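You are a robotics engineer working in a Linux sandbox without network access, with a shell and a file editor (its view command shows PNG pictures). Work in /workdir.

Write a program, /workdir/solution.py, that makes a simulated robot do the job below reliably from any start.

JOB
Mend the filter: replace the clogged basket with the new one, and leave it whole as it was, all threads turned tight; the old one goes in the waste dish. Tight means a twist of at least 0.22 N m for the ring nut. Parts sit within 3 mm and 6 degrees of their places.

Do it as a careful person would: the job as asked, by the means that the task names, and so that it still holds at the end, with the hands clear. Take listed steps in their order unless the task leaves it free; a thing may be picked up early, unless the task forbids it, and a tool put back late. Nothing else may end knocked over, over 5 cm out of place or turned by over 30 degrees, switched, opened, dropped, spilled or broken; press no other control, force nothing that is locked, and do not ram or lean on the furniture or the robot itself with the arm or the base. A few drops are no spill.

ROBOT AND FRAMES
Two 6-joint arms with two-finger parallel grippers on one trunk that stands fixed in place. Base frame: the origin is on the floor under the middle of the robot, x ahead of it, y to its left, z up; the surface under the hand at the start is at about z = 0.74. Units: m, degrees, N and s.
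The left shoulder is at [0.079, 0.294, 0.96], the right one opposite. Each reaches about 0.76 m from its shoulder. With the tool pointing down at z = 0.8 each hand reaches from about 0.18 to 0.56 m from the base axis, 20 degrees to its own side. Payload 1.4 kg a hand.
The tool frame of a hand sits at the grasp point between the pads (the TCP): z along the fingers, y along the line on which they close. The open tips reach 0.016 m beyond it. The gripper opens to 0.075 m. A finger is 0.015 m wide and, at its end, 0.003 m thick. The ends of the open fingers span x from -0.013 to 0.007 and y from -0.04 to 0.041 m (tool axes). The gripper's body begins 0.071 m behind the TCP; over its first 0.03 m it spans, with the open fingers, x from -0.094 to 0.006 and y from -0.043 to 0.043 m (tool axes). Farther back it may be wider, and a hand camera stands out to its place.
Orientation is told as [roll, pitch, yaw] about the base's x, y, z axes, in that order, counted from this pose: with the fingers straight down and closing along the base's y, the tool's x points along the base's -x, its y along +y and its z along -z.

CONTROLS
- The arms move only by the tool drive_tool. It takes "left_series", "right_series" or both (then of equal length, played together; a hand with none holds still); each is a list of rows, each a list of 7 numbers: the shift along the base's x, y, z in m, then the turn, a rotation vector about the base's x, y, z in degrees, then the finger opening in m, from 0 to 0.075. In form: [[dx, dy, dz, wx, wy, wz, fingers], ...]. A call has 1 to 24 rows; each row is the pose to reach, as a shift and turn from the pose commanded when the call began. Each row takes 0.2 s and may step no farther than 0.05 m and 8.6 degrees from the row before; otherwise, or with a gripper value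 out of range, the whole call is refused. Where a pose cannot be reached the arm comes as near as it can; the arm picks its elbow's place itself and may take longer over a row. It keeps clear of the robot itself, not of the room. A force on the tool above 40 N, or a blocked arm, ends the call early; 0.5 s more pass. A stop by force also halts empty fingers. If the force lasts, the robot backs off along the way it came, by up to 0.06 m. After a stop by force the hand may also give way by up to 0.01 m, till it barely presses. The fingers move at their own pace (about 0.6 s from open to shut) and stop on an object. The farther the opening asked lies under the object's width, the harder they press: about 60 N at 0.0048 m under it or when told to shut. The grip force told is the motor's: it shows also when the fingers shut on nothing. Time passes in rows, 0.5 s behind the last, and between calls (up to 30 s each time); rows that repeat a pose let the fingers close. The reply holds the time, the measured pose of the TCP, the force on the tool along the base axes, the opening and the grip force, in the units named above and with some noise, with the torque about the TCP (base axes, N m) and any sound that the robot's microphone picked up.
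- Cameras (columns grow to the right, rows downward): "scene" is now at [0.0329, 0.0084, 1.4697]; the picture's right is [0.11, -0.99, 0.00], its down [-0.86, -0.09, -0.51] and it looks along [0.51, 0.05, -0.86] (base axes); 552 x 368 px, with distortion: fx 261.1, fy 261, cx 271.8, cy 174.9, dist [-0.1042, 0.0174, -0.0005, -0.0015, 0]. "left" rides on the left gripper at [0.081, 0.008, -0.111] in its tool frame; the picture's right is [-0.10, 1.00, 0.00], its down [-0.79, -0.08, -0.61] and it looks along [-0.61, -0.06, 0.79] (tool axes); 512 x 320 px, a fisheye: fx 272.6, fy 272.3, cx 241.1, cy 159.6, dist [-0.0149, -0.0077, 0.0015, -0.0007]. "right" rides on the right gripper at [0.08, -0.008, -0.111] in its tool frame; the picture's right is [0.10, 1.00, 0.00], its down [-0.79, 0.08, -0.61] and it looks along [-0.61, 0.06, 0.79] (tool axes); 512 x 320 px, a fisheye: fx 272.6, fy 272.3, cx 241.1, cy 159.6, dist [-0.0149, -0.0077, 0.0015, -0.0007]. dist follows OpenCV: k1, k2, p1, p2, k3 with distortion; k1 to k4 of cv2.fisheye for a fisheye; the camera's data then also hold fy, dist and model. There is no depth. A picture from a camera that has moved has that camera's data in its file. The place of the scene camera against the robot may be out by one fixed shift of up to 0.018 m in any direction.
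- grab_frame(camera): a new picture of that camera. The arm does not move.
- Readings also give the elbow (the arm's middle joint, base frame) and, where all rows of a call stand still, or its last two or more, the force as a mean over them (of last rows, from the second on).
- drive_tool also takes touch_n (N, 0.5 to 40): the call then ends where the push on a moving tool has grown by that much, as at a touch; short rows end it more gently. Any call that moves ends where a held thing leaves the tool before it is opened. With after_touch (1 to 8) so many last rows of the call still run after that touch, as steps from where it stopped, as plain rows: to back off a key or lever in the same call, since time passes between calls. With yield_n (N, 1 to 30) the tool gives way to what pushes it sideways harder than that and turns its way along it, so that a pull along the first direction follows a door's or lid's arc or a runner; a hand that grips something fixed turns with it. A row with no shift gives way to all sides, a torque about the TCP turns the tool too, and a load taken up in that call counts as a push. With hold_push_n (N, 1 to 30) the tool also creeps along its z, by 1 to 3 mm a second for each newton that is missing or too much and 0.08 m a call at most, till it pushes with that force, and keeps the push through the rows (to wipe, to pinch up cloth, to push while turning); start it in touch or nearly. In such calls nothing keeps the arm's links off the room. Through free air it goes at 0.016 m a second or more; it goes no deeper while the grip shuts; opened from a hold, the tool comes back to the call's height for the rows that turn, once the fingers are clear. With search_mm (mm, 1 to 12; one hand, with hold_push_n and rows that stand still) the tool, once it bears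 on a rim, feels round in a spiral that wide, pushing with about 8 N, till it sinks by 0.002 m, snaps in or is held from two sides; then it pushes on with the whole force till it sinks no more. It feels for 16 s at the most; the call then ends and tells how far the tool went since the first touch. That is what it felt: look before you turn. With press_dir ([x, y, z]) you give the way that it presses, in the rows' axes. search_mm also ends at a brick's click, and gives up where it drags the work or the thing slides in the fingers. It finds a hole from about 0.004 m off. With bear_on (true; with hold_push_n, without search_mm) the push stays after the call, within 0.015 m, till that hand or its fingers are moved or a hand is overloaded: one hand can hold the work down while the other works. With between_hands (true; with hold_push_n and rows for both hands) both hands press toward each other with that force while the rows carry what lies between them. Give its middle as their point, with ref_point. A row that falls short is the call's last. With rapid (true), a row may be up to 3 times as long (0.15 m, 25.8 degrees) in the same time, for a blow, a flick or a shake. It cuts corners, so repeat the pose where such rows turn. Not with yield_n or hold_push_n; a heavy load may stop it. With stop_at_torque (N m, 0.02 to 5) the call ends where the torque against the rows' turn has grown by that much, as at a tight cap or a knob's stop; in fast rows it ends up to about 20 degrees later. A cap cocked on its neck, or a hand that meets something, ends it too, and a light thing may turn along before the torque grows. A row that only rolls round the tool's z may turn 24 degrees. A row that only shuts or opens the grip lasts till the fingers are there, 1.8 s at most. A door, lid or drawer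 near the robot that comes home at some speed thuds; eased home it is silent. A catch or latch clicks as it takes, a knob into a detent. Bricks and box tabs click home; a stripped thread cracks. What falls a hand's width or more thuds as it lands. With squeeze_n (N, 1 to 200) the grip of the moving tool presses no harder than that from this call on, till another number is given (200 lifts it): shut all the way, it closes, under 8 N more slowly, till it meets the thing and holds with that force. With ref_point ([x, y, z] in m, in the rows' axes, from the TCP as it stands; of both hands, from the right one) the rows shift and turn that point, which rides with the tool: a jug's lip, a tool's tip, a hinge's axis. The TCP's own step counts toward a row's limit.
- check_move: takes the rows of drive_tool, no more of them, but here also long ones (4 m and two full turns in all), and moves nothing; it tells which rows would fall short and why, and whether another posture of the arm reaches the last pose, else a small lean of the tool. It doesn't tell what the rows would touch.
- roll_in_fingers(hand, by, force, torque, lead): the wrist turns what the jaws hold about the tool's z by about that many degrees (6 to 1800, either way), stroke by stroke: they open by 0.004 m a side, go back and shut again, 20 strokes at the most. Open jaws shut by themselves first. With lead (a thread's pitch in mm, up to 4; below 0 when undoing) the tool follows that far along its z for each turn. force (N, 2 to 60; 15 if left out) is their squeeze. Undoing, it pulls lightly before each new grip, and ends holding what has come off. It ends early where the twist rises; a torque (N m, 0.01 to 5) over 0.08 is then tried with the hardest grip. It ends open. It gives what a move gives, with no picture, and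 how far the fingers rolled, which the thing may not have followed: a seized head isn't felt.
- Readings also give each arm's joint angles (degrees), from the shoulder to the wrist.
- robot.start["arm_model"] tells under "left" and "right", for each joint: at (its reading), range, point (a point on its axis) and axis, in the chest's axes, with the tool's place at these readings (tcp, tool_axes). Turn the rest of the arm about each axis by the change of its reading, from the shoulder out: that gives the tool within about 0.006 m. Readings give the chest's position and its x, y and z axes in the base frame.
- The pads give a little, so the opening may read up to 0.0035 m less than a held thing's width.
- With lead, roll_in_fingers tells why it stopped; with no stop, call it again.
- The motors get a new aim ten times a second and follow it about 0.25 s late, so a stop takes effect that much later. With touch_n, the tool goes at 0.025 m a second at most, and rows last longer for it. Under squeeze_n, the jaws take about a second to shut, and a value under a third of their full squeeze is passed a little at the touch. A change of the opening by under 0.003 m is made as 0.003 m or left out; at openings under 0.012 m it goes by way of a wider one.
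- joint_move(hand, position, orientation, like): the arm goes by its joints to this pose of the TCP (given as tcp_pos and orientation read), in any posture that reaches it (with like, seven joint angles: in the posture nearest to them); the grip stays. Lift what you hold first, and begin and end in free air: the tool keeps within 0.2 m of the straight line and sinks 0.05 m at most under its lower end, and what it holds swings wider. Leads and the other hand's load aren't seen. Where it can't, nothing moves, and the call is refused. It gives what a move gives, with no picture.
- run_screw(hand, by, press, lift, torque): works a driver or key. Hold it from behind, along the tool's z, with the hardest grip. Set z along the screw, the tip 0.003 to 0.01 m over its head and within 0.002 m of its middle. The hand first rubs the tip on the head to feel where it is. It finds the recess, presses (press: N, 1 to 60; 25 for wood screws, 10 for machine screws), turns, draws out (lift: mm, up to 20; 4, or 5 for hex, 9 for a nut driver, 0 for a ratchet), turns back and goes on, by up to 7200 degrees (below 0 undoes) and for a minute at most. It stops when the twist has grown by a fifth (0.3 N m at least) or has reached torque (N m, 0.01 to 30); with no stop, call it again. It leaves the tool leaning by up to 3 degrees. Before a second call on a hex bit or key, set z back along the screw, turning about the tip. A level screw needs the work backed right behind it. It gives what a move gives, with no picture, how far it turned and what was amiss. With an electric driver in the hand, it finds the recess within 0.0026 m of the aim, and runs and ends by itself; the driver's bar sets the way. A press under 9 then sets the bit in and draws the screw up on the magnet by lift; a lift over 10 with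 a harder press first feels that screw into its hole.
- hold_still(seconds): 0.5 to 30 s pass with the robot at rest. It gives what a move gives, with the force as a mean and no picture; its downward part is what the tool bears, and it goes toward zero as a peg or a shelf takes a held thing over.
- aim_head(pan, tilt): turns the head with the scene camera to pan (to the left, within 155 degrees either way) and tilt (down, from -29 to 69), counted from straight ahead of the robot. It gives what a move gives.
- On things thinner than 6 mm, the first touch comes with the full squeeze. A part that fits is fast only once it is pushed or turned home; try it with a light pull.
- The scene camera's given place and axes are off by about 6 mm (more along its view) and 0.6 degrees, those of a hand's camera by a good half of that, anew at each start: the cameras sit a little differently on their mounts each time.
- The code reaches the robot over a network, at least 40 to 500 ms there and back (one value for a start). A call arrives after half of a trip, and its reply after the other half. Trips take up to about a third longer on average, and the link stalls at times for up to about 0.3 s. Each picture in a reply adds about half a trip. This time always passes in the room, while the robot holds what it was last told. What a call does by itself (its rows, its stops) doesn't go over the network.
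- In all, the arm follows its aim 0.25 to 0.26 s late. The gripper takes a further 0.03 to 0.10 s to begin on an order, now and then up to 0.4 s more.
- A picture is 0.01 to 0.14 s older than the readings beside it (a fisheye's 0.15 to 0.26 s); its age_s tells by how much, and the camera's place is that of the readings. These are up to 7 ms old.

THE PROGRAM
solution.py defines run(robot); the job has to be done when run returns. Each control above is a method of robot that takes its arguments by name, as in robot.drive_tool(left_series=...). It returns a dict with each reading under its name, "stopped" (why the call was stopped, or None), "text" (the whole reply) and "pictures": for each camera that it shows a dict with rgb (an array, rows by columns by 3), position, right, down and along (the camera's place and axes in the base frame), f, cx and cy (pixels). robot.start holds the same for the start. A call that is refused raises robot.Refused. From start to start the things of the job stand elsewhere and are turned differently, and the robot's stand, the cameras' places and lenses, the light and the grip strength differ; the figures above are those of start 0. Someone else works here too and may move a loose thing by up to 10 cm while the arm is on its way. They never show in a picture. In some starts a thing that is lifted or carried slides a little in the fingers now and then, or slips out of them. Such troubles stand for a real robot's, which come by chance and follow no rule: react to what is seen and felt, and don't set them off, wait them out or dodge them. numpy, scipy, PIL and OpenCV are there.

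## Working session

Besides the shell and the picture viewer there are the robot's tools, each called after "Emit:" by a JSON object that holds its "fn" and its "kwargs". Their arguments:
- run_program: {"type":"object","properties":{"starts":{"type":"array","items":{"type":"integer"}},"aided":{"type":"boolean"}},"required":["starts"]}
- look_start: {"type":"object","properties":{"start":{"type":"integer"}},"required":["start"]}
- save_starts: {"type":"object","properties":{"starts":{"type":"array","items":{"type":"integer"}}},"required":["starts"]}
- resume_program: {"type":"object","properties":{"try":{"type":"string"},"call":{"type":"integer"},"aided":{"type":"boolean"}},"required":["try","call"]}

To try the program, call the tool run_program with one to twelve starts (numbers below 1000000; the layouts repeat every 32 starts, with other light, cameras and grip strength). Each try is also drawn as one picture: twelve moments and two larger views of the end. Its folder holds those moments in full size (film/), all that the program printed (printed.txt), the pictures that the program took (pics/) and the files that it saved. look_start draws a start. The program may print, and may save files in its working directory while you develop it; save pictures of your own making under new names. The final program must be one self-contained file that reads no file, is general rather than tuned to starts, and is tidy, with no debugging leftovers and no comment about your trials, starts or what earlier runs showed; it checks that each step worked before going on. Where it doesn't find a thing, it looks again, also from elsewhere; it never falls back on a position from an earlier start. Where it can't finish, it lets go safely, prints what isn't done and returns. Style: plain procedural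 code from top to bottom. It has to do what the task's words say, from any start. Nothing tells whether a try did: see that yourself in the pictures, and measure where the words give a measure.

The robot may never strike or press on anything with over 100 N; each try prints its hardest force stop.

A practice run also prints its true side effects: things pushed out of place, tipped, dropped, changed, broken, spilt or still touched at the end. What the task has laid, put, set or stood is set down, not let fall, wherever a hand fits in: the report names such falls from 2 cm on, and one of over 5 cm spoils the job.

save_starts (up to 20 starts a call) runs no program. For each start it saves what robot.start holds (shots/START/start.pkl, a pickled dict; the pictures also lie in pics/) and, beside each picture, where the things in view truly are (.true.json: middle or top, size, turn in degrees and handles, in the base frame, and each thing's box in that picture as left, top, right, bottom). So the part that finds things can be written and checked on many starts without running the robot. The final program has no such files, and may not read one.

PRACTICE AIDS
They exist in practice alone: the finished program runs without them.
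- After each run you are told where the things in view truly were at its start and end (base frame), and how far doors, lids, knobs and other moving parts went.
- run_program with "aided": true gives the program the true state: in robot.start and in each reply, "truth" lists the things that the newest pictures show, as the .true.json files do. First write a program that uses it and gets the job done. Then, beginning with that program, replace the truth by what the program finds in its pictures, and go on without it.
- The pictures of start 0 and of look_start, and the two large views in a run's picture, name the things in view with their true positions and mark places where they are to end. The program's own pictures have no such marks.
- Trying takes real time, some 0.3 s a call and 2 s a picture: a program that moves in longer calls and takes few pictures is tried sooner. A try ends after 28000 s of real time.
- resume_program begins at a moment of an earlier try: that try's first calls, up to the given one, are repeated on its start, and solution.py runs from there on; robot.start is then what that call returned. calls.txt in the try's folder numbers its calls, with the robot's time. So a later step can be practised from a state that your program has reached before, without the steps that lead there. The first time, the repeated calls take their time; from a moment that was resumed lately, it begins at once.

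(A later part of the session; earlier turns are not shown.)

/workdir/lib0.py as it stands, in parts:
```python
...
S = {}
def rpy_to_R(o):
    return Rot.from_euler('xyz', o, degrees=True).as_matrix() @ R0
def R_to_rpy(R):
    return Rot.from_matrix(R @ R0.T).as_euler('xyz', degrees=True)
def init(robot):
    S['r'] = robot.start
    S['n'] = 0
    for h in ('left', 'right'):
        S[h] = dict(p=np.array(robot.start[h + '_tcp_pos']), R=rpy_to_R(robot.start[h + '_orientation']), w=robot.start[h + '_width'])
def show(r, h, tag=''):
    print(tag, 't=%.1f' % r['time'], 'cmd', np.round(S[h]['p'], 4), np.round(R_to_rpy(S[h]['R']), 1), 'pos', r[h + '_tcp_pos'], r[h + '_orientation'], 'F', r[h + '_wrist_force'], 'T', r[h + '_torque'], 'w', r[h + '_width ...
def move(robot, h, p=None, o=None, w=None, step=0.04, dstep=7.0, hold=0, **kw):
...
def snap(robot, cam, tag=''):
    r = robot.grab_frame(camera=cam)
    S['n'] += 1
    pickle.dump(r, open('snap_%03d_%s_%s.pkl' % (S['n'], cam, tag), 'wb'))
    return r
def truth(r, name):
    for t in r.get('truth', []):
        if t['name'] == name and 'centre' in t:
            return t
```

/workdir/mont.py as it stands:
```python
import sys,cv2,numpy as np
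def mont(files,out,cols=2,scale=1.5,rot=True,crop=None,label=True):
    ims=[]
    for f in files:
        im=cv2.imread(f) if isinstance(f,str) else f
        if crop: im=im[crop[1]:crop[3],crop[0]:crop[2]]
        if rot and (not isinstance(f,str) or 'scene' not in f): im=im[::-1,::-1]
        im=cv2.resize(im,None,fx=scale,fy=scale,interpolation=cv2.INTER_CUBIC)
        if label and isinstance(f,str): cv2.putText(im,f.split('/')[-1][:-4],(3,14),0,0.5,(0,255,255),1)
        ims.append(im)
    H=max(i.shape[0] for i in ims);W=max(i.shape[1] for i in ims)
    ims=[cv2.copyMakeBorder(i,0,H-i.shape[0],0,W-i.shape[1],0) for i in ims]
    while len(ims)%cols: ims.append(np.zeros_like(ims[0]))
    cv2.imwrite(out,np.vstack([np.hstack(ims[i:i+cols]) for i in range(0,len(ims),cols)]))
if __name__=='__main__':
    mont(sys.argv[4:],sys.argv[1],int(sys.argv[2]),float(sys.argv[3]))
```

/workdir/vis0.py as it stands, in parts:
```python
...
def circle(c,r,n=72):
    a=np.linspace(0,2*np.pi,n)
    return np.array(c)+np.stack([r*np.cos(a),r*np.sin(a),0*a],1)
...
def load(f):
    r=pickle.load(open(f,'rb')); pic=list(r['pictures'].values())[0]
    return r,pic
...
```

View /workdir/tmp/a.png

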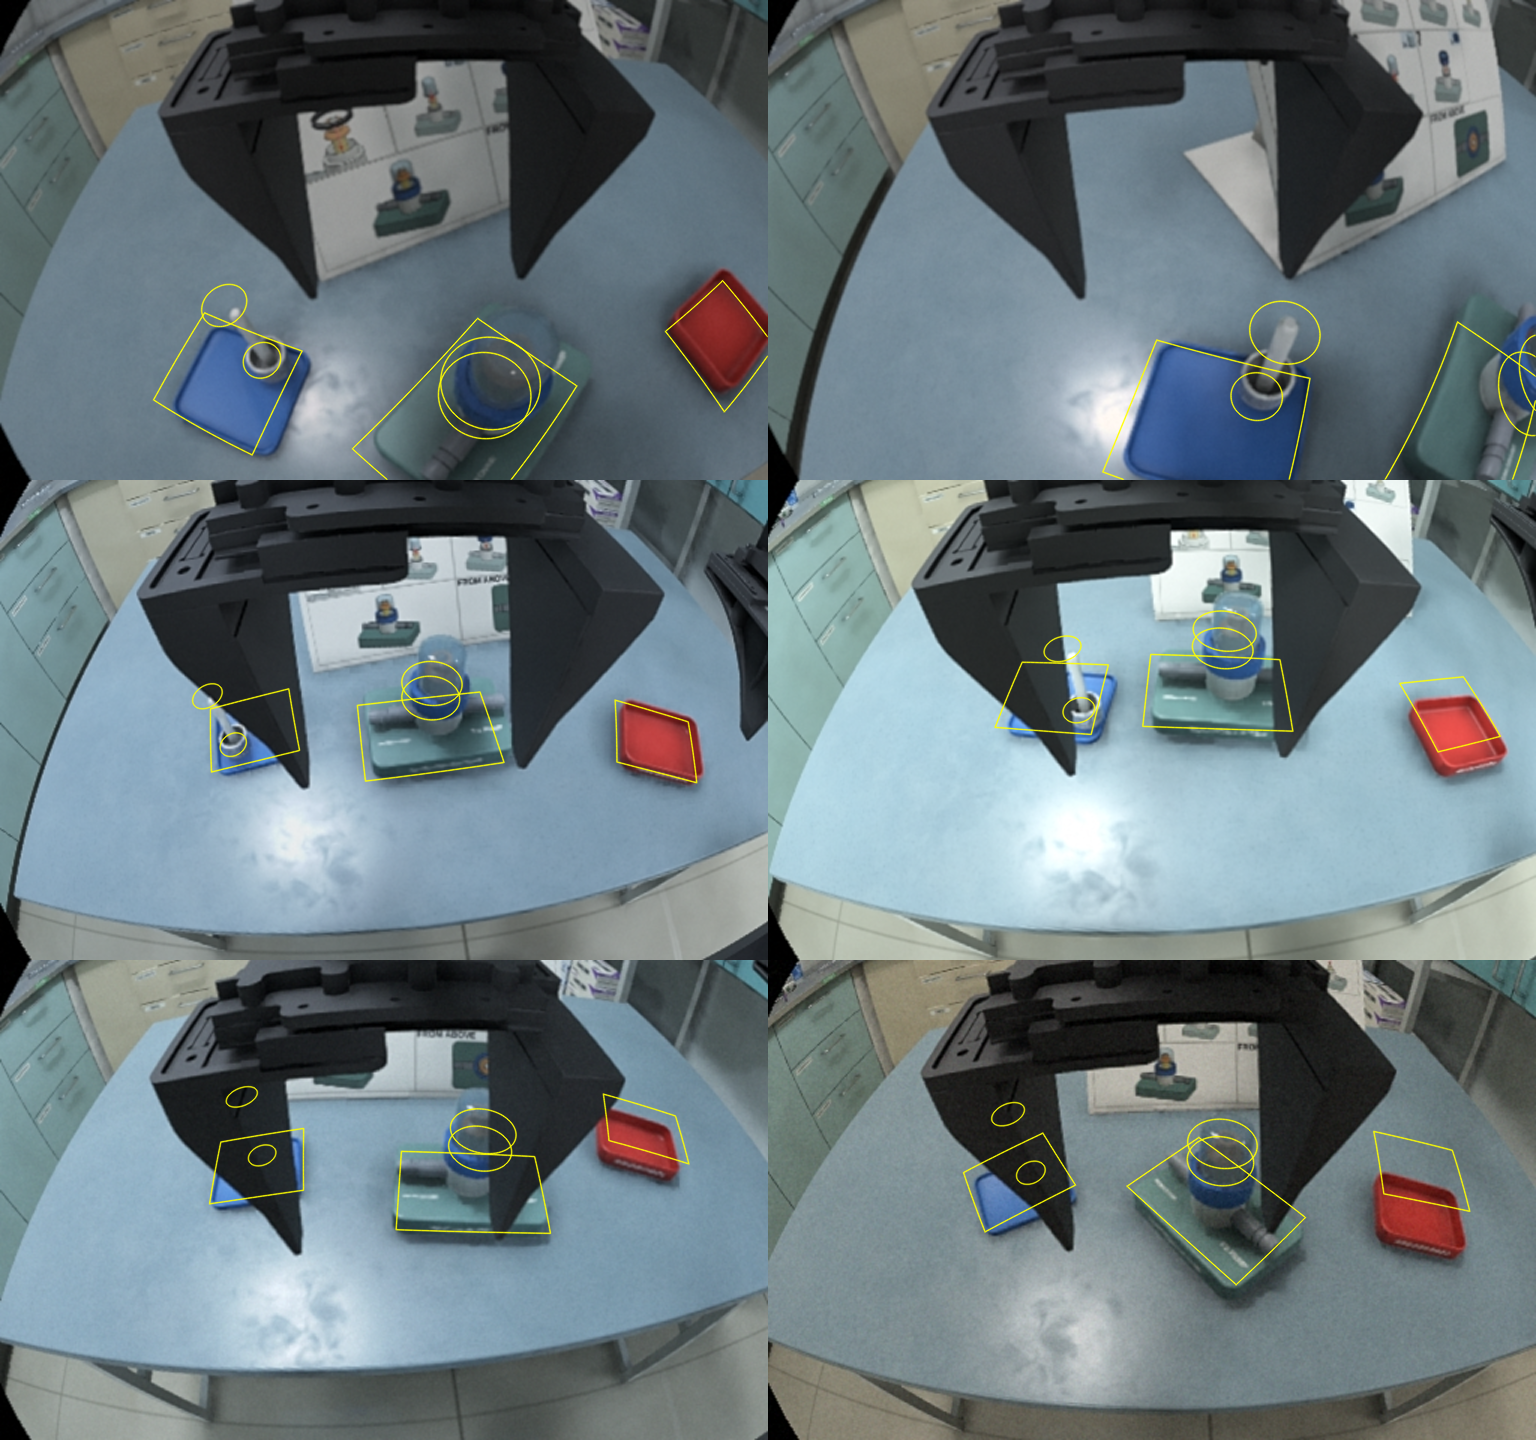

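```bash
cd /workdir; cat > kin0.py <<'EOF'
import numpy as np
from scipy.spatial.transform import Rotation as Rot
JO=[0,1,3,4,5,6]
def arm_fk(M,q):
    "q: 6 joint angles in degrees; returns p,R in chest frame and Jacobian (per radian)"
    R=np.eye(3); t=np.zeros(3); ax=[];pt=[]
    for j,a in zip(JO,q):
        w=np.array(M['axis'][j]); w=w/np.linalg.norm(w); c=np.array(M['point'][j])
        ax.append(R@w); pt.append(R@c+t)
        Rj=Rot.from_rotvec(w*np.radians(a-M['at'][j])).as_matrix()
        t=R@(c-Rj@c)+t; R=R@Rj
    p=R@np.array(M['tcp'])+t
    ax=np.array(ax);pt=np.array(pt)
    J=np.vstack([np.cross(ax,p-pt).T,ax.T])
    return p+[0,0,0.96],R@np.array(M['tool_axes']).T,J
def arm_ik(M,p,R,q0=None):
    q=np.array([M['at'][j] for j in JO] if q0 is None else q0,float)
    lo,hi=np.array([M['range'][j] for j in JO]).T
    lo=lo.copy(); lo[2]=16
    for i in range(60):
        pp,RR,J=arm_fk(M,q)
        e=np.r_[p-pp,0.3*Rot.from_matrix(R@RR.T).as_rotvec()]
        if np.linalg.norm(e)<1e-5: break
        J=J*np.array([1,1,1,.3,.3,.3])[:,None]
        d=np.linalg.solve(J.T@J+1e-4*np.eye(6),J.T@e)
        d*=min(1,0.4/np.abs(d).max())
        q=np.clip(q+np.degrees(d),lo,hi)
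    return q,np.linalg.norm(e)
EOF
python3 - <<'EOF'
from kin0 import *
from lib0 import rpy_to_R,R_to_rpy
import pickle,glob
st=pickle.load(open('shots/0/start.pkl','rb')); M=st['arm_model']['left']
r=pickle.load(open('runs/003_start0/snap_006_left_unit.pkl','rb')); print(r.keys(), r['truth'][:2])
for s in range(1,6):
    r=pickle.load(open(f'shots/{s}/start.pkl','rb'))
    q=np.array(r['left_joint angles'])[JO]; p,R,J=arm_fk(M,q)
    print(np.round(p-r['left_tcp_pos'],4),np.round(R_to_rpy(R)-r['left_orientation'],2))
    pic=r['pictures']['left']; Rt=rpy_to_R(r['left_orientation'])
    print('   cam',np.round(Rt.T@(pic['position']-r['left_tcp_pos']),4),np.round(Rt.T@pic['along'],4),np.round(Rt.T@pic['right'],4),pic['f'],pic['cx'],pic['cy'],pic['dist'])
for tilt in (0,10,20,25,30,35,40,50):
  out=[]
  for z in (0.76,0.82,0.88,0.93):
    ok=[]
    for d in np.arange(0.15,0.75,0.01):
        q,e=arm_ik(M,np.array([0.06+d,0.3,z]),rpy_to_R([0,-tilt,0]))
        if e<1e-3 and q[2]>30: ok.append(d)
    out.append((round(min(ok),2),round(max(ok),2)))
  print(tilt,[(float(a),float(b)) for a,b in out])
EOF
```

```text
dict_keys(['stopped', 'text', 'taken', 'truth', 'pictures']) [{'name': 'suction filter unit', 'centre': [0.409, 0.139, 0.783], 'size': [0.16, 0.11, 0.086], 'yaw': -46.0, 'tilt': 0, 'foot_top_z': [0.74, 0.826]}, {'name': 'new basket', 'centre': [0.471, 0.313, 0.791], 'size': [0.035, 0.035, 0.09], 'yaw': -157.0, 'tilt': 0, 'foot_top_z': [0.746, 0.836]}]
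[-0.0001  0.0002  0.0003] [-0.05 -0.01  0.  ]
   cam [ 0.0812  0.0086 -0.1105] [-0.6107 -0.0601  0.7896] [-0.0978  0.9951 -0.    ] 272.6 241.1 159.6 [-0.0149 -0.0077  0.0015 -0.0007]
[0.0001 0.     0.0001] [-0.03  0.    0.1 ]
   cam [ 0.0793  0.0088 -0.1107] [-0.609  -0.0596  0.7909] [-9.820e-02  9.952e-01 -7.000e-04] 272.6 241.1 159.6 [-0.0149 -0.0077  0.0015 -0.0007]
[0.     0.0003 0.0001] [ 0.05 -0.06  0.1 ]
   cam [ 0.0813  0.0089 -0.11  ] [-0.6096 -0.0582  0.7906] [-9.610e-02  9.954e-01 -7.000e-04] 272.6 241.1 159.6 [-0.0149 -0.0077  0.0015 -0.0007]
[-0.0003 -0.0001  0.0001] [-0.03 -0.01  0.  ]
   cam [ 0.082   0.0079 -0.1104] [-0.6097 -0.0592  0.7904] [-0.0978  0.9952 -0.001 ] 272.6 241.1 159.6 [-0.0149 -0.0077  0.0015 -0.0007]
[ 0.0003 -0.0003  0.0002] [-0.02 -0.1   0.  ]
   cam [ 0.081   0.009  -0.1104] [-0.6105 -0.0586  0.79  ] [-0.097   0.9953 -0.0011] 272.6 241.1 159.6 [-0.0149 -0.0077  0.0015 -0.0007]
0 [(0.15, 0.48), (0.15, 0.47), (0.15, 0.46), (0.15, 0.43)]
10 [(0.15, 0.52), (0.15, 0.51), (0.15, 0.5), (0.15, 0.48)]
20 [(0.15, 0.57), (0.15, 0.56), (0.15, 0.54), (0.15, 0.52)]
25 [(0.16, 0.59), (0.15, 0.58), (0.15, 0.56), (0.15, 0.54)]
30 [(0.19, 0.61), (0.15, 0.6), (0.15, 0.59), (0.15, 0.57)]
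35 [(0.21, 0.63), (0.15, 0.62), (0.15, 0.61), (0.15, 0.59)]
40 [(0.23, 0.65), (0.19, 0.64), (0.15, 0.63), (0.15, 0.61)]
50 [(0.26, 0.68), (0.25, 0.68), (0.15, 0.67), (0.15, 0.66)]
```

```bash
cd /workdir; python3 - <<'EOF'
s=open('lib0.py').read()
s=s.replace("""    S['n'] += 1
""","""    S['n'] += 1
    r['read'] = {k: v for k, v in S['r'].items() if k != 'pictures'}
""")
open('lib0.py','w').write(s)
EOF
cat > exp2.py <<'EOF'
def reach(robot, h, p, o):
    q, e = arm_ik(robot.start['arm_model'][h], np.array(p), rpy_to_R(o))
    return e < 5e-4 and q[2] > 24
def run(robot):
    init(robot)
    U = np.array(truth(robot.start, 'suction filter unit')['centre'])
    r = move(robot, 'right', [0.25, -0.35, 1.0])
    r = move(robot, 'left', [0.25, 0.40, 1.0])
    snap(robot, 'scene', 'clear')
    for h, sy in (('left', 0.3), ('right', -0.3)):
        az = np.degrees(np.arctan2(U[1] - sy, U[0] - 0.06))
        for tilt, dyaw, back, z in [(0, 0, 0.08, 0.96), (15, 0, 0.0, 0.93), (30, 0, 0, 0.93), (30, 35, 0, 0.93), (30, -35, 0, 0.93), (30, -35, 0.08, 0.93), (30, -35, 0.08, 0.86), (30, 0, 0.09, 0.86), (30, 35, 0.08, 0.86), (10, 35, 0.11, 0.86), (10, 0, 0.11, 0.86), (10, -45, 0.11, 0.86), (10, 0, 0.16, 0.93), (0, 0, 0.16, 0.96)]:
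            a = np.radians(az + dyaw)
            p = [U[0] - back * np.cos(a), U[1] - back * np.sin(a), z]
            o = [0, -tilt, az + dyaw]
            if not reach(robot, h, p, o):
                print('skip', h, tilt, dyaw, back, z); continue
            r = move(robot, h, p, o, hold=2); show(r, h)
            snap(robot, h, 'unit')
        if h == 'left':
            p = np.array([U[0], U[1], 0.95]); o = [0, -30, az]
            move(robot, h, p, o, hold=2)
            log = []
            for ax in range(3):
                for d in [1] * 8 + [-1] * 16 + [1] * 8:
                    p[ax] += d * 0.001
                    r = move(robot, h, p)
                    log.append((S[h]['p'].copy(), S[h]['R'].copy(), {k: v for k, v in r.items() if k != 'pictures'}))
            pickle.dump(log, open('steps.pkl', 'wb'))
        r = move(robot, h, [0.25, 0.40 * np.sign(sy), 1.0], [0, 0, 0])
EOF
cat lib0.py kin0.py exp2.py > solution.py
```

```text
(no output)
```

Emit:
{"fn": "run_program", "kwargs": {"starts": [0,2,4], "aided": true}}

```text
start 0: the program ran to its end; ended at 140 s after 150 calls; force stops 0; side effects: none; picture: runs/004_start0/film.png
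truly, at the start (base frame, m): suction filter unit middle [0.409, 0.139, 0.783], turned -46.0 degrees; new basket middle [0.471, 0.313, 0.791], turned -157.0 degrees; coarse strainer middle [0.409, 0.139, 0.822], turned -46.0 degrees; splash cone middle [0.409, 0.139, 0.853], turned -46.0 degrees; filter dome middle [0.409, 0.139, 0.848], turned -46.0 degrees; ring nut middle [0.409, 0.139, 0.816], turned -46.0 degrees; clogged basket middle [0.409, 0.139, 0.821], turned -46.0 degrees; waste dish top [0.424, -0.124, 0.746], turned -69.0 degrees; waste dish middle [0.424, -0.124, 0.753], turned -69.0 degrees; blue spares tray middle [0.451, 0.345, 0.745], turned -112.0 degrees; suction filter leaflet middle [0.718, 0.105, 0.873], turned -71.0 degrees
truly, at the end (base frame, m): suction filter unit middle [0.409, 0.139, 0.783], turned -46.0 degrees; new basket middle [0.471, 0.313, 0.791], turned -157.0 degrees; coarse strainer middle [0.409, 0.139, 0.822], turned -46.0 degrees; splash cone middle [0.409, 0.139, 0.853], turned -46.0 degrees; filter dome middle [0.409, 0.139, 0.848], turned -46.0 degrees; ring nut middle [0.409, 0.139, 0.816], turned -46.0 degrees; waste dish top [0.424, -0.124, 0.746], turned -69.0 degrees; blue spares tray middle [0.451, 0.345, 0.745], turned -112.0 degrees; waste dish middle [0.424, -0.124, 0.753], turned -69.0 degrees
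86  ] [ -0.  -10.   10.2] pos [0.2996, 0.1184, 0.8595] [-0.3, -10.7, 10.1] F [-1.7, 0.3, 0.1] T [0.02, 0.0, 0.05] w 0.075 0.1 None
 t=27.1 cmd [0.3091 0.1851 0.86  ] [ -0.  -10.  -24.8] pos [0.31, 0.184, 0.8587] [0.3, -9.9, -24.8] F [0.4, -0.6, -0.2] T [0.02, 0.01, 0.04] w 0.075 0.0 None
 t=29.6 cmd [0.371  0.2422 0.86  ] [ -0.  -10.  -69.8] pos [0.3714, 0.2426, 0.8616] [0.3, -10.1, -69.6] F [-1.5, -0.2, -0.3] T [0.02, -0.02, 0.04] w 0.075 0.1 None
 t=32.1 cmd [0.2637 0.206  0.93  ] [  0.  -10.  -24.8] pos [0.2687, 0.2072, 0.9313] [-0.2, -10.4, -24.9] F [1.8, -0.5, -0.4] T [-0.04, -0.02, 0.0] w 0.075 0.1 None
 t=33.6 cmd [0.2637 0.206  0.96  ] [ -0.    0.  -24.8] pos [0.2658, 0.2077, 0.9609] [-0.1, -0.3, -24.8] F [-0.7, 1.2, -0.7] T [0.0, -0.01, 0.02] w 0.075 0.1 None
skip right 0 0 0.08 0.96
skip right 15 0 0.0 0.93
 t=117.9 cmd [0.409 0.139 0.93 ] [  0.  -30.   51.5] pos [0.4105, 0.1378, 0.9339] [0.0, -30.0, 51.2] F [-2.3, -2.8, -1.6] T [0.02, 0.01, -0.05] w 0.075 0.0 None
skip right 30 35 0 0.93
skip right 30 -35 0 0.93
 t=120.2 cmd [0.3323 0.1163 0.93  ] [  0.  -30.   16.5] pos [0.3353, 0.1169, 0.9278] [0.1, -30.0, 16.7] F [-0.1, 1.8, 0.0] T [-0.04, 0.01, -0.01] w 0.075 0.0 None
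 t=121.7 cmd [0.3323 0.1163 0.86  ] [  0.  -30.   16.5] pos [0.3338, 0.1172, 0.8637] [0.4, -30.3, 16.5] F [0.1, 1.1, 1.0] T [-0.04, -0.01, 0.03] w 0.075 0.0 None
 t=123.9 cmd [0.353  0.0685 0.86  ] [ -0.  -30.   51.5] pos [0.3526, 0.0689, 0.856] [-0.2, -29.4, 51.3] F [1.4, 2.2, -0.8] T [-0.03, 0.01, -0.03] w 0.075 0.0 None
 t=126.1 cmd [0.4041 0.0591 0.86  ] [  0.  -30.   86.5] pos [0.4031, 0.0591, 0.8606] [-0.4, -30.0, 86.5] F [-1.4, -0.8, -0.6] T [-0.01, -0.01, -0.01] w 0.075 0.1 None
 t=127.8 cmd [0.4023 0.0292 0.86  ] [  0.  -10.   86.5] pos [0.4021, 0.0266, 0.8619] [0.2, -10.1, 86.4] F [-1.3, -2.7, -0.6] T [-0.02, 0.02, 0.0] w 0.075 0.1 None
 t=130.0 cmd [0.3405 0.0529 0.86  ] [ -0.  -10.   51.5] pos [0.3403, 0.0512, 0.8571] [0.3, -9.7, 51.8] F [2.6, 4.0, -0.2] T [-0.02, 0.04, 0.01] w 0.075 0.1 None
 t=132.5 cmd [0.2997 0.1265 0.86  ] [ -0.  -10.    6.5] pos [0.2994, 0.1253, 0.8616] [0.1, -10.0, 6.9] F [-1.9, -2.8, -0.5] T [0.0, 0.02, 0.0] w 0.075 0.0 None
 t=135.0 cmd [0.3094 0.0138 0.93  ] [  0.  -10.   51.5] pos [0.3117, 0.0168, 0.9275] [-0.2, -10.0, 51.5] F [0.9, 0.8, 0.3] T [0.0, -0.02, 0.01] w 0.075 0.1 None
 t=136.6 cmd [0.3094 0.0138 0.96  ] [ 0.   0.  51.5] pos [0.3108, 0.0158, 0.9607] [-0.1, -0.2, 51.5] F [-1.3, -2.1, -1.4] T [0.01, 0.02, -0.01] w 0.075 0.0 None

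start 2: the program crashed; ended at 0 s after 1 calls; force stops 0; side effects: none; picture: runs/004_start2/film.png
truly, at the start (base frame, m): suction filter unit middle [0.516, 0.087, 0.783], turned -98.0 degrees; new basket middle [0.497, 0.242, 0.791], turned 138.0 degrees; coarse strainer middle [0.516, 0.087, 0.822], turned -98.0 degrees; splash cone middle [0.516, 0.087, 0.853], turned -98.0 degrees; filter dome middle [0.516, 0.087, 0.848], turned -98.0 degrees; ring nut middle [0.516, 0.087, 0.816], turned -98.0 degrees; waste dish top [0.439, -0.194, 0.746], turned -87.0 degrees; waste dish middle [0.439, -0.194, 0.753], turned -87.0 degrees; blue spares tray middle [0.518, 0.272, 0.745], turned -100.0 degrees
truly, at the end (base frame, m): suction filter unit middle [0.516, 0.087, 0.783], turned -98.0 degrees; new basket middle [0.497, 0.242, 0.791], turned 138.0 degrees; coarse strainer middle [0.516, 0.087, 0.822], turned -98.0 degrees; splash cone middle [0.516, 0.087, 0.853], turned -98.0 degrees; filter dome middle [0.516, 0.087, 0.848], turned -98.0 degrees; ring nut middle [0.516, 0.087, 0.816], turned -98.0 degrees; waste dish top [0.439, -0.194, 0.746], turned -87.0 degrees; waste dish middle [0.439, -0.194, 0.753], turned -87.0 degrees; blue spares tray middle [0.518, 0.272, 0.745], turned -100.0 degrees
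Traceback (most recent call last):
  File "solution.py", line 80, in run
    r = move(robot, 'right', [0.25, -0.35, 1.0])
  File "solution.py", line 29, in move
    r = robot.drive_tool(**{h + '_series': [[float(x) for x in row] for row in rows]}, **kw)
Refused: 0.0751 is not a number from 0 to 0.075

start 4: the program ran to its end; ended at 166 s after 138 calls; force stops 0; side effects: none; picture: runs/004_start4/film.png
truly, at the start (base frame, m): suction filter unit middle [0.513, 0.132, 0.783], turned -143.0 degrees; new basket middle [0.572, 0.335, 0.791], turned -35.0 degrees; coarse strainer middle [0.513, 0.132, 0.822], turned -143.0 degrees; splash cone middle [0.513, 0.132, 0.853], turned -143.0 degrees; filter dome middle [0.513, 0.132, 0.848], turned -143.0 degrees; ring nut middle [0.513, 0.132, 0.816], turned -143.0 degrees; waste dish top [0.513, -0.121, 0.746], turned -108.0 degrees; blue spares tray middle [0.561, 0.351, 0.745], turned -62.0 degrees; waste dish middle [0.513, -0.121, 0.753], turned -108.0 degrees
truly, at the end (base frame, m): suction filter unit middle [0.513, 0.132, 0.783], turned -143.0 degrees; new basket middle [0.572, 0.335, 0.791], turned -35.0 degrees; coarse strainer middle [0.513, 0.132, 0.822], turned -143.0 degrees; splash cone middle [0.513, 0.132, 0.853], turned -143.0 degrees; filter dome middle [0.513, 0.132, 0.848], turned -143.0 degrees; ring nut middle [0.513, 0.132, 0.816], turned -143.0 degrees; waste dish top [0.513, -0.121, 0.746], turned -108.0 degrees; blue spares tray middle [0.561, 0.351, 0.745], turned -62.0 degrees
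.93 ] [ -0.  -30.  -55.3] pos [0.5122, 0.1313, 0.9307] [0.5, -29.9, -55.0] F [-1.2, 0.2, -0.3] T [0.01, -0.03, -0.01] w 0.0749 0.0 None
 t=21.1 cmd [0.4675 0.1978 0.93  ] [ -0.  -30.  -55.3] pos [0.4707, 0.1967, 0.9293] [0.1, -29.6, -55.2] F [2.2, 0.3, 0.2] T [0.01, 0.0, 0.0] w 0.0749 0.0 None
 t=23.2 cmd [0.4675 0.1978 0.86  ] [ -0.  -30.  -55.3] pos [0.4706, 0.1969, 0.8635] [0.4, -29.7, -55.4] F [-0.2, -0.5, 0.8] T [0.04, 0.02, 0.02] w 0.0749 0.0 None
 t=26.2 cmd [0.4286 0.1633 0.86  ] [  0.  -30.  -20.3] pos [0.429, 0.1635, 0.8584] [0.1, -29.8, -20.7] F [0.9, -0.4, 0.0] T [0.03, -0.01, -0.01] w 0.0749 0.1 None
 t=29.1 cmd [0.4356 0.1118 0.86  ] [ -0.  -30.   14.7] pos [0.4352, 0.1127, 0.8609] [-0.1, -30.1, 14.4] F [-3.3, 2.2, -1.1] T [-0.02, 0.0, -0.06] w 0.0749 0.0 None
 t=31.5 cmd [0.4066 0.1042 0.86  ] [  0.  -10.   14.7] pos [0.4051, 0.105, 0.8605] [0.0, -10.2, 14.6] F [-1.3, 0.6, 0.3] T [0.02, -0.01, 0.03] w 0.0749 0.1 None
 t=34.3 cmd [0.4099 0.1702 0.86  ] [  0.  -10.  -20.3] pos [0.409, 0.17, 0.8595] [0.2, -9.7, -20.0] F [0.3, -1.0, 0.3] T [0.05, 0.03, 0.05] w 0.0749 0.2 None
 t=37.4 cmd [0.4671 0.232  0.86  ] [ -0.  -10.  -65.3] pos [0.4666, 0.2305, 0.862] [0.3, -10.0, -65.3] F [-1.1, -1.0, 0.3] T [-0.02, -0.02, -0.01] w 0.0749 0.2 None
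 t=40.6 cmd [0.363  0.1876 0.93  ] [  0.  -10.  -20.3] pos [0.3645, 0.1877, 0.9302] [-0.3, -10.4, -20.7] F [1.0, 0.5, -0.8] T [0.01, -0.03, -0.01] w 0.0749 0.0 None
 t=42.8 cmd [0.363  0.1876 0.96  ] [  0.    0.  -20.3] pos [0.3613, 0.1891, 0.96] [0.0, 0.2, -20.5] F [-1.4, 0.7, -0.3] T [0.0, -0.05, 0.0] w 0.0749 0.1 None
skip right 0 0 0.08 0.96
skip right 15 0 0.0 0.93
skip right 30 0 0 0.93
skip right 30 35 0 0.93
skip right 30 -35 0 0.93
skip right 30 -35 0.08 0.93
 t=153.7 cmd [0.4339 0.12   0.86  ] [  0.  -30.    8.6] pos [0.4321, 0.12, 0.8628] [0.3, -29.9, 8.6] F [-2.4, -2.4, -0.2] T [0.07, -0.01, 0.04] w 0.0749 0.0 None
 t=156.4 cmd [0.4479 0.0699 0.86  ] [  0.  -30.   43.6] pos [0.4459, 0.0691, 0.8567] [-0.3, -29.7, 43.7] F [-0.2, -0.6, -0.2] T [0.03, 0.01, 0.01] w 0.0749 0.1 None
 t=159.4 cmd [0.4972 0.0536 0.86  ] [  0.  -30.   78.6] pos [0.4971, 0.0543, 0.861] [-0.5, -30.4, 78.8] F [-3.1, -2.3, -0.2] T [-0.01, -0.04, 0.0] w 0.0749 0.1 None
skip right 10 35 0.11 0.86
skip right 10 0 0.11 0.86
skip right 10 -45 0.11 0.86
 t=162.4 cmd [0.3972 0.0216 0.93  ] [ -0.  -10.   43.6] pos [0.3978, 0.0208, 0.9231] [0.1, -9.4, 44.1] F [0.2, 0.5, -0.9] T [0.02, 0.01, 0.0] w 0.0749 0.1 None
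skip right 0 0 0.16 0.96
```

```bash
cd /workdir; sed -i "s/w=robot.start\[h + '_width'\])/w=0.075)/" lib0.py; python3 mont.py tmp/a.png 4 0.9 $(ls runs/004_start0/pics/*_left.png | tail -n +2 | head -12) $(ls runs/004_start4/pics/*_right.png | tail -n +2 | head -4); python3 - <<'EOF'
import pickle,numpy as np
import matplotlib; matplotlib.use('Agg'); import matplotlib.pyplot as plt
from kin0 import *
fig,ax=plt.subplots(4,1,figsize=(12,11))
for i,s in enumerate((0,4)):
    log=pickle.load(open(f'runs/004_start{s}/steps.pkl','rb'))
    M=pickle.load(open(f'shots/{s}/start.pkl','rb'))['arm_model']['left']
    c=np.array([l[0] for l in log]); p=np.array([l[2]['left_tcp_pos'] for l in log])
    c0=c[-1]
    for k,col in enumerate('rgb'):
        ax[2*i].plot((c-c0)[:,k]*1000,col+':'); ax[2*i].plot((p-c0)[:,k]*1000,col+'.-')
    q=np.array([np.array(l[2]['left_joint angles'])[JO] for l in log]); qc=np.array([arm_ik(M,l[0],l[1])[0] for l in log])
    ax[2*i+1].plot(q-qc); ax[2*i+1].legend('123456'); ax[2*i].grid()
plt.tight_layout(); plt.savefig('tmp/b.png',dpi=90)
EOF
```

```text
Traceback (most recent call last):
  File "<stdin>", line 2, in <module>
ModuleNotFoundError: No module named 'matplotlib'
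```

View /workdir/tmp/a.png

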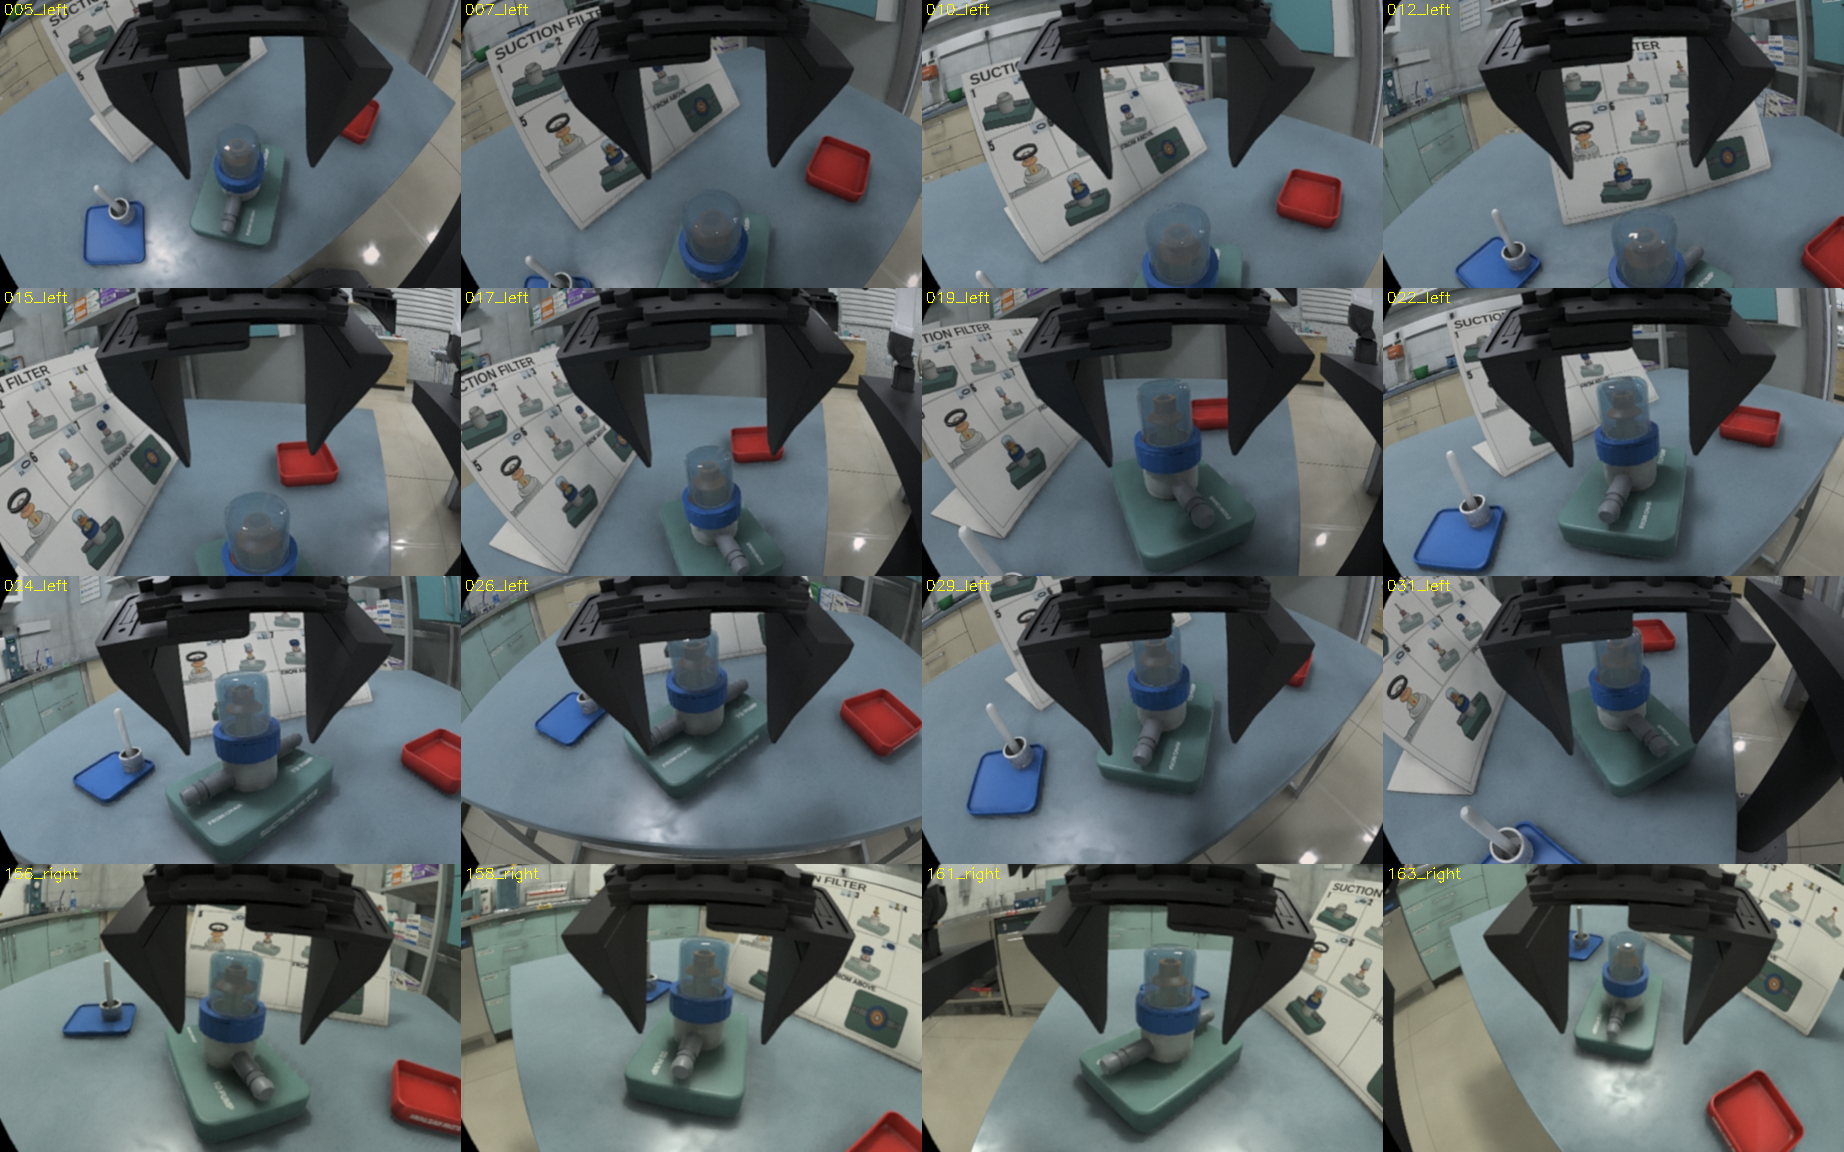

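View /workdir/tmp/b.png

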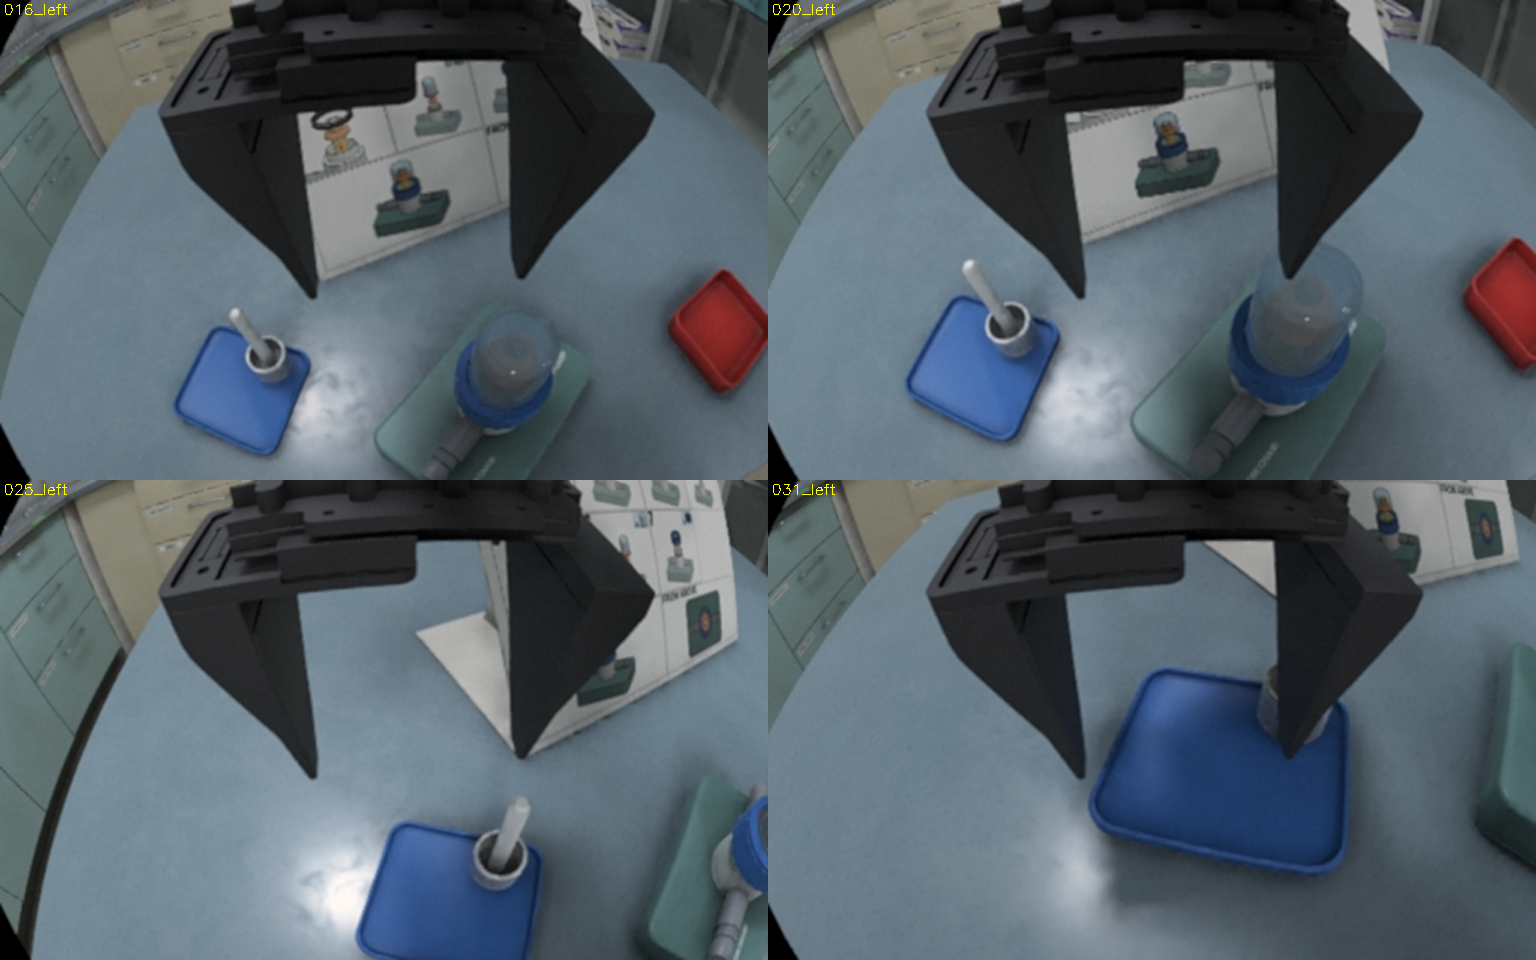

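```bash
cd /workdir; cat >> mont.py <<'EOF'
def plot(series,W=1100,H=230,cols=None):
    "series: list of (y array, colour, dotted)"
    im=np.full((H,W,3),255,np.uint8)
    lo=min(np.nanmin(s[0]) for s in series); hi=max(np.nanmax(s[0]) for s in series)+1e-9
    n=max(len(s[0]) for s in series)
    st=10**np.floor(np.log10((hi-lo)/2)); st*=2 if (hi-lo)/st>10 else 1
    for v in np.arange(np.ceil(lo/st)*st,hi,st):
        y=int(H-10-(v-lo)/(hi-lo)*(H-20)); cv2.line(im,(40,y),(W,y),(225,225,225),1); cv2.putText(im,'%.3g'%round(v,6),(0,y+4),0,0.4,(0,0,0),1)
    for y,c,dot in series:
        P=np.c_[45+np.arange(len(y))*(W-50)/max(n-1,1),H-10-(np.array(y)-lo)/(hi-lo)*(H-20)].astype(np.int32)
        if dot:
            for p in P: cv2.circle(im,tuple(int(v) for v in p),1,c,-1)
        else: cv2.polylines(im,[P],False,c,1,cv2.LINE_AA)
    return im
COL=[(0,0,220),(0,160,0),(220,0,0),(0,170,220),(200,0,200),(0,0,0),(160,160,0)]
EOF
python3 - <<'EOF'
import pickle,numpy as np,cv2
from mont import *
from kin0 import *
ims=[]
for i,s in enumerate((0,4)):
    log=pickle.load(open(f'runs/004_start{s}/steps.pkl','rb'))
    M=pickle.load(open(f'shots/{s}/start.pkl','rb'))['arm_model']['left']
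    c=np.array([l[0] for l in log]); p=np.array([l[2]['left_tcp_pos'] for l in log])
    c0=c[-1]
    ims.append(plot([((c-c0)[:,k]*1000,COL[k],1) for k in range(3)]+[((p-c0)[:,k]*1000,COL[k],0) for k in range(3)]))
    q=np.array([np.array(l[2]['left_joint angles'])[JO] for l in log]); qc=np.array([arm_ik(M,l[0],l[1])[0] for l in log])
    ims.append(plot([((q-qc)[:,k],COL[k],0) for k in range(6)]))
    print(np.diff([l[2]['time'] for l in log])[:10])
cv2.imwrite('tmp/b.png',np.vstack(ims))
EOF
```

```text
[0.8 0.7 0.9 0.7 0.8 0.8 0.8 0.8 0.8 0.8]
[1.1 1.  1.1 1.1 1.  1.1 1.  1.1 1.  1.1]
```

View /workdir/tmp/b.png

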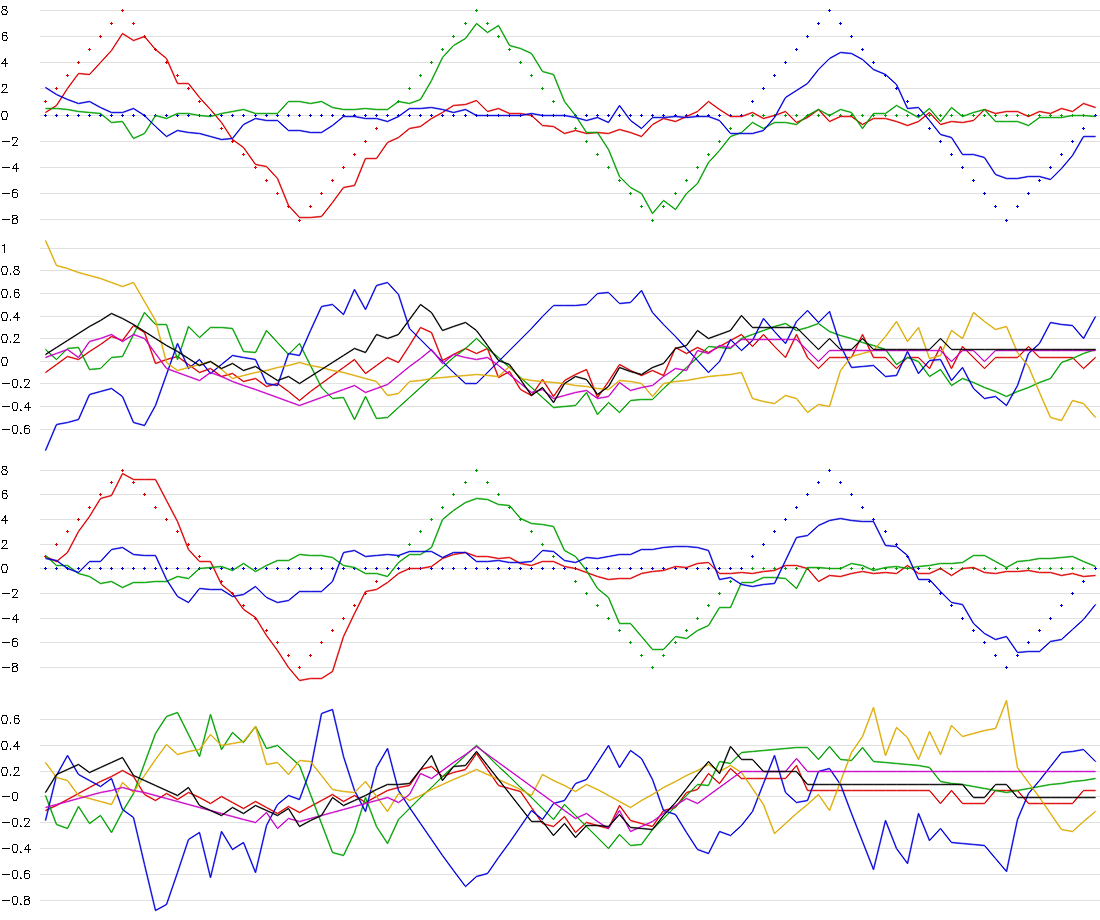

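```bash
cd /workdir; python3 - <<'EOF'
from mont import *
P='runs/004_start0/pics/'; Q='runs/004_start4/pics/'
mont([P+'019_left.png',P+'024_left.png',Q+'156_right.png',Q+'161_right.png'],'tmp/a.png',2,3.2,crop=(125,0,385,245))
EOF
```

```text
(no output)
```

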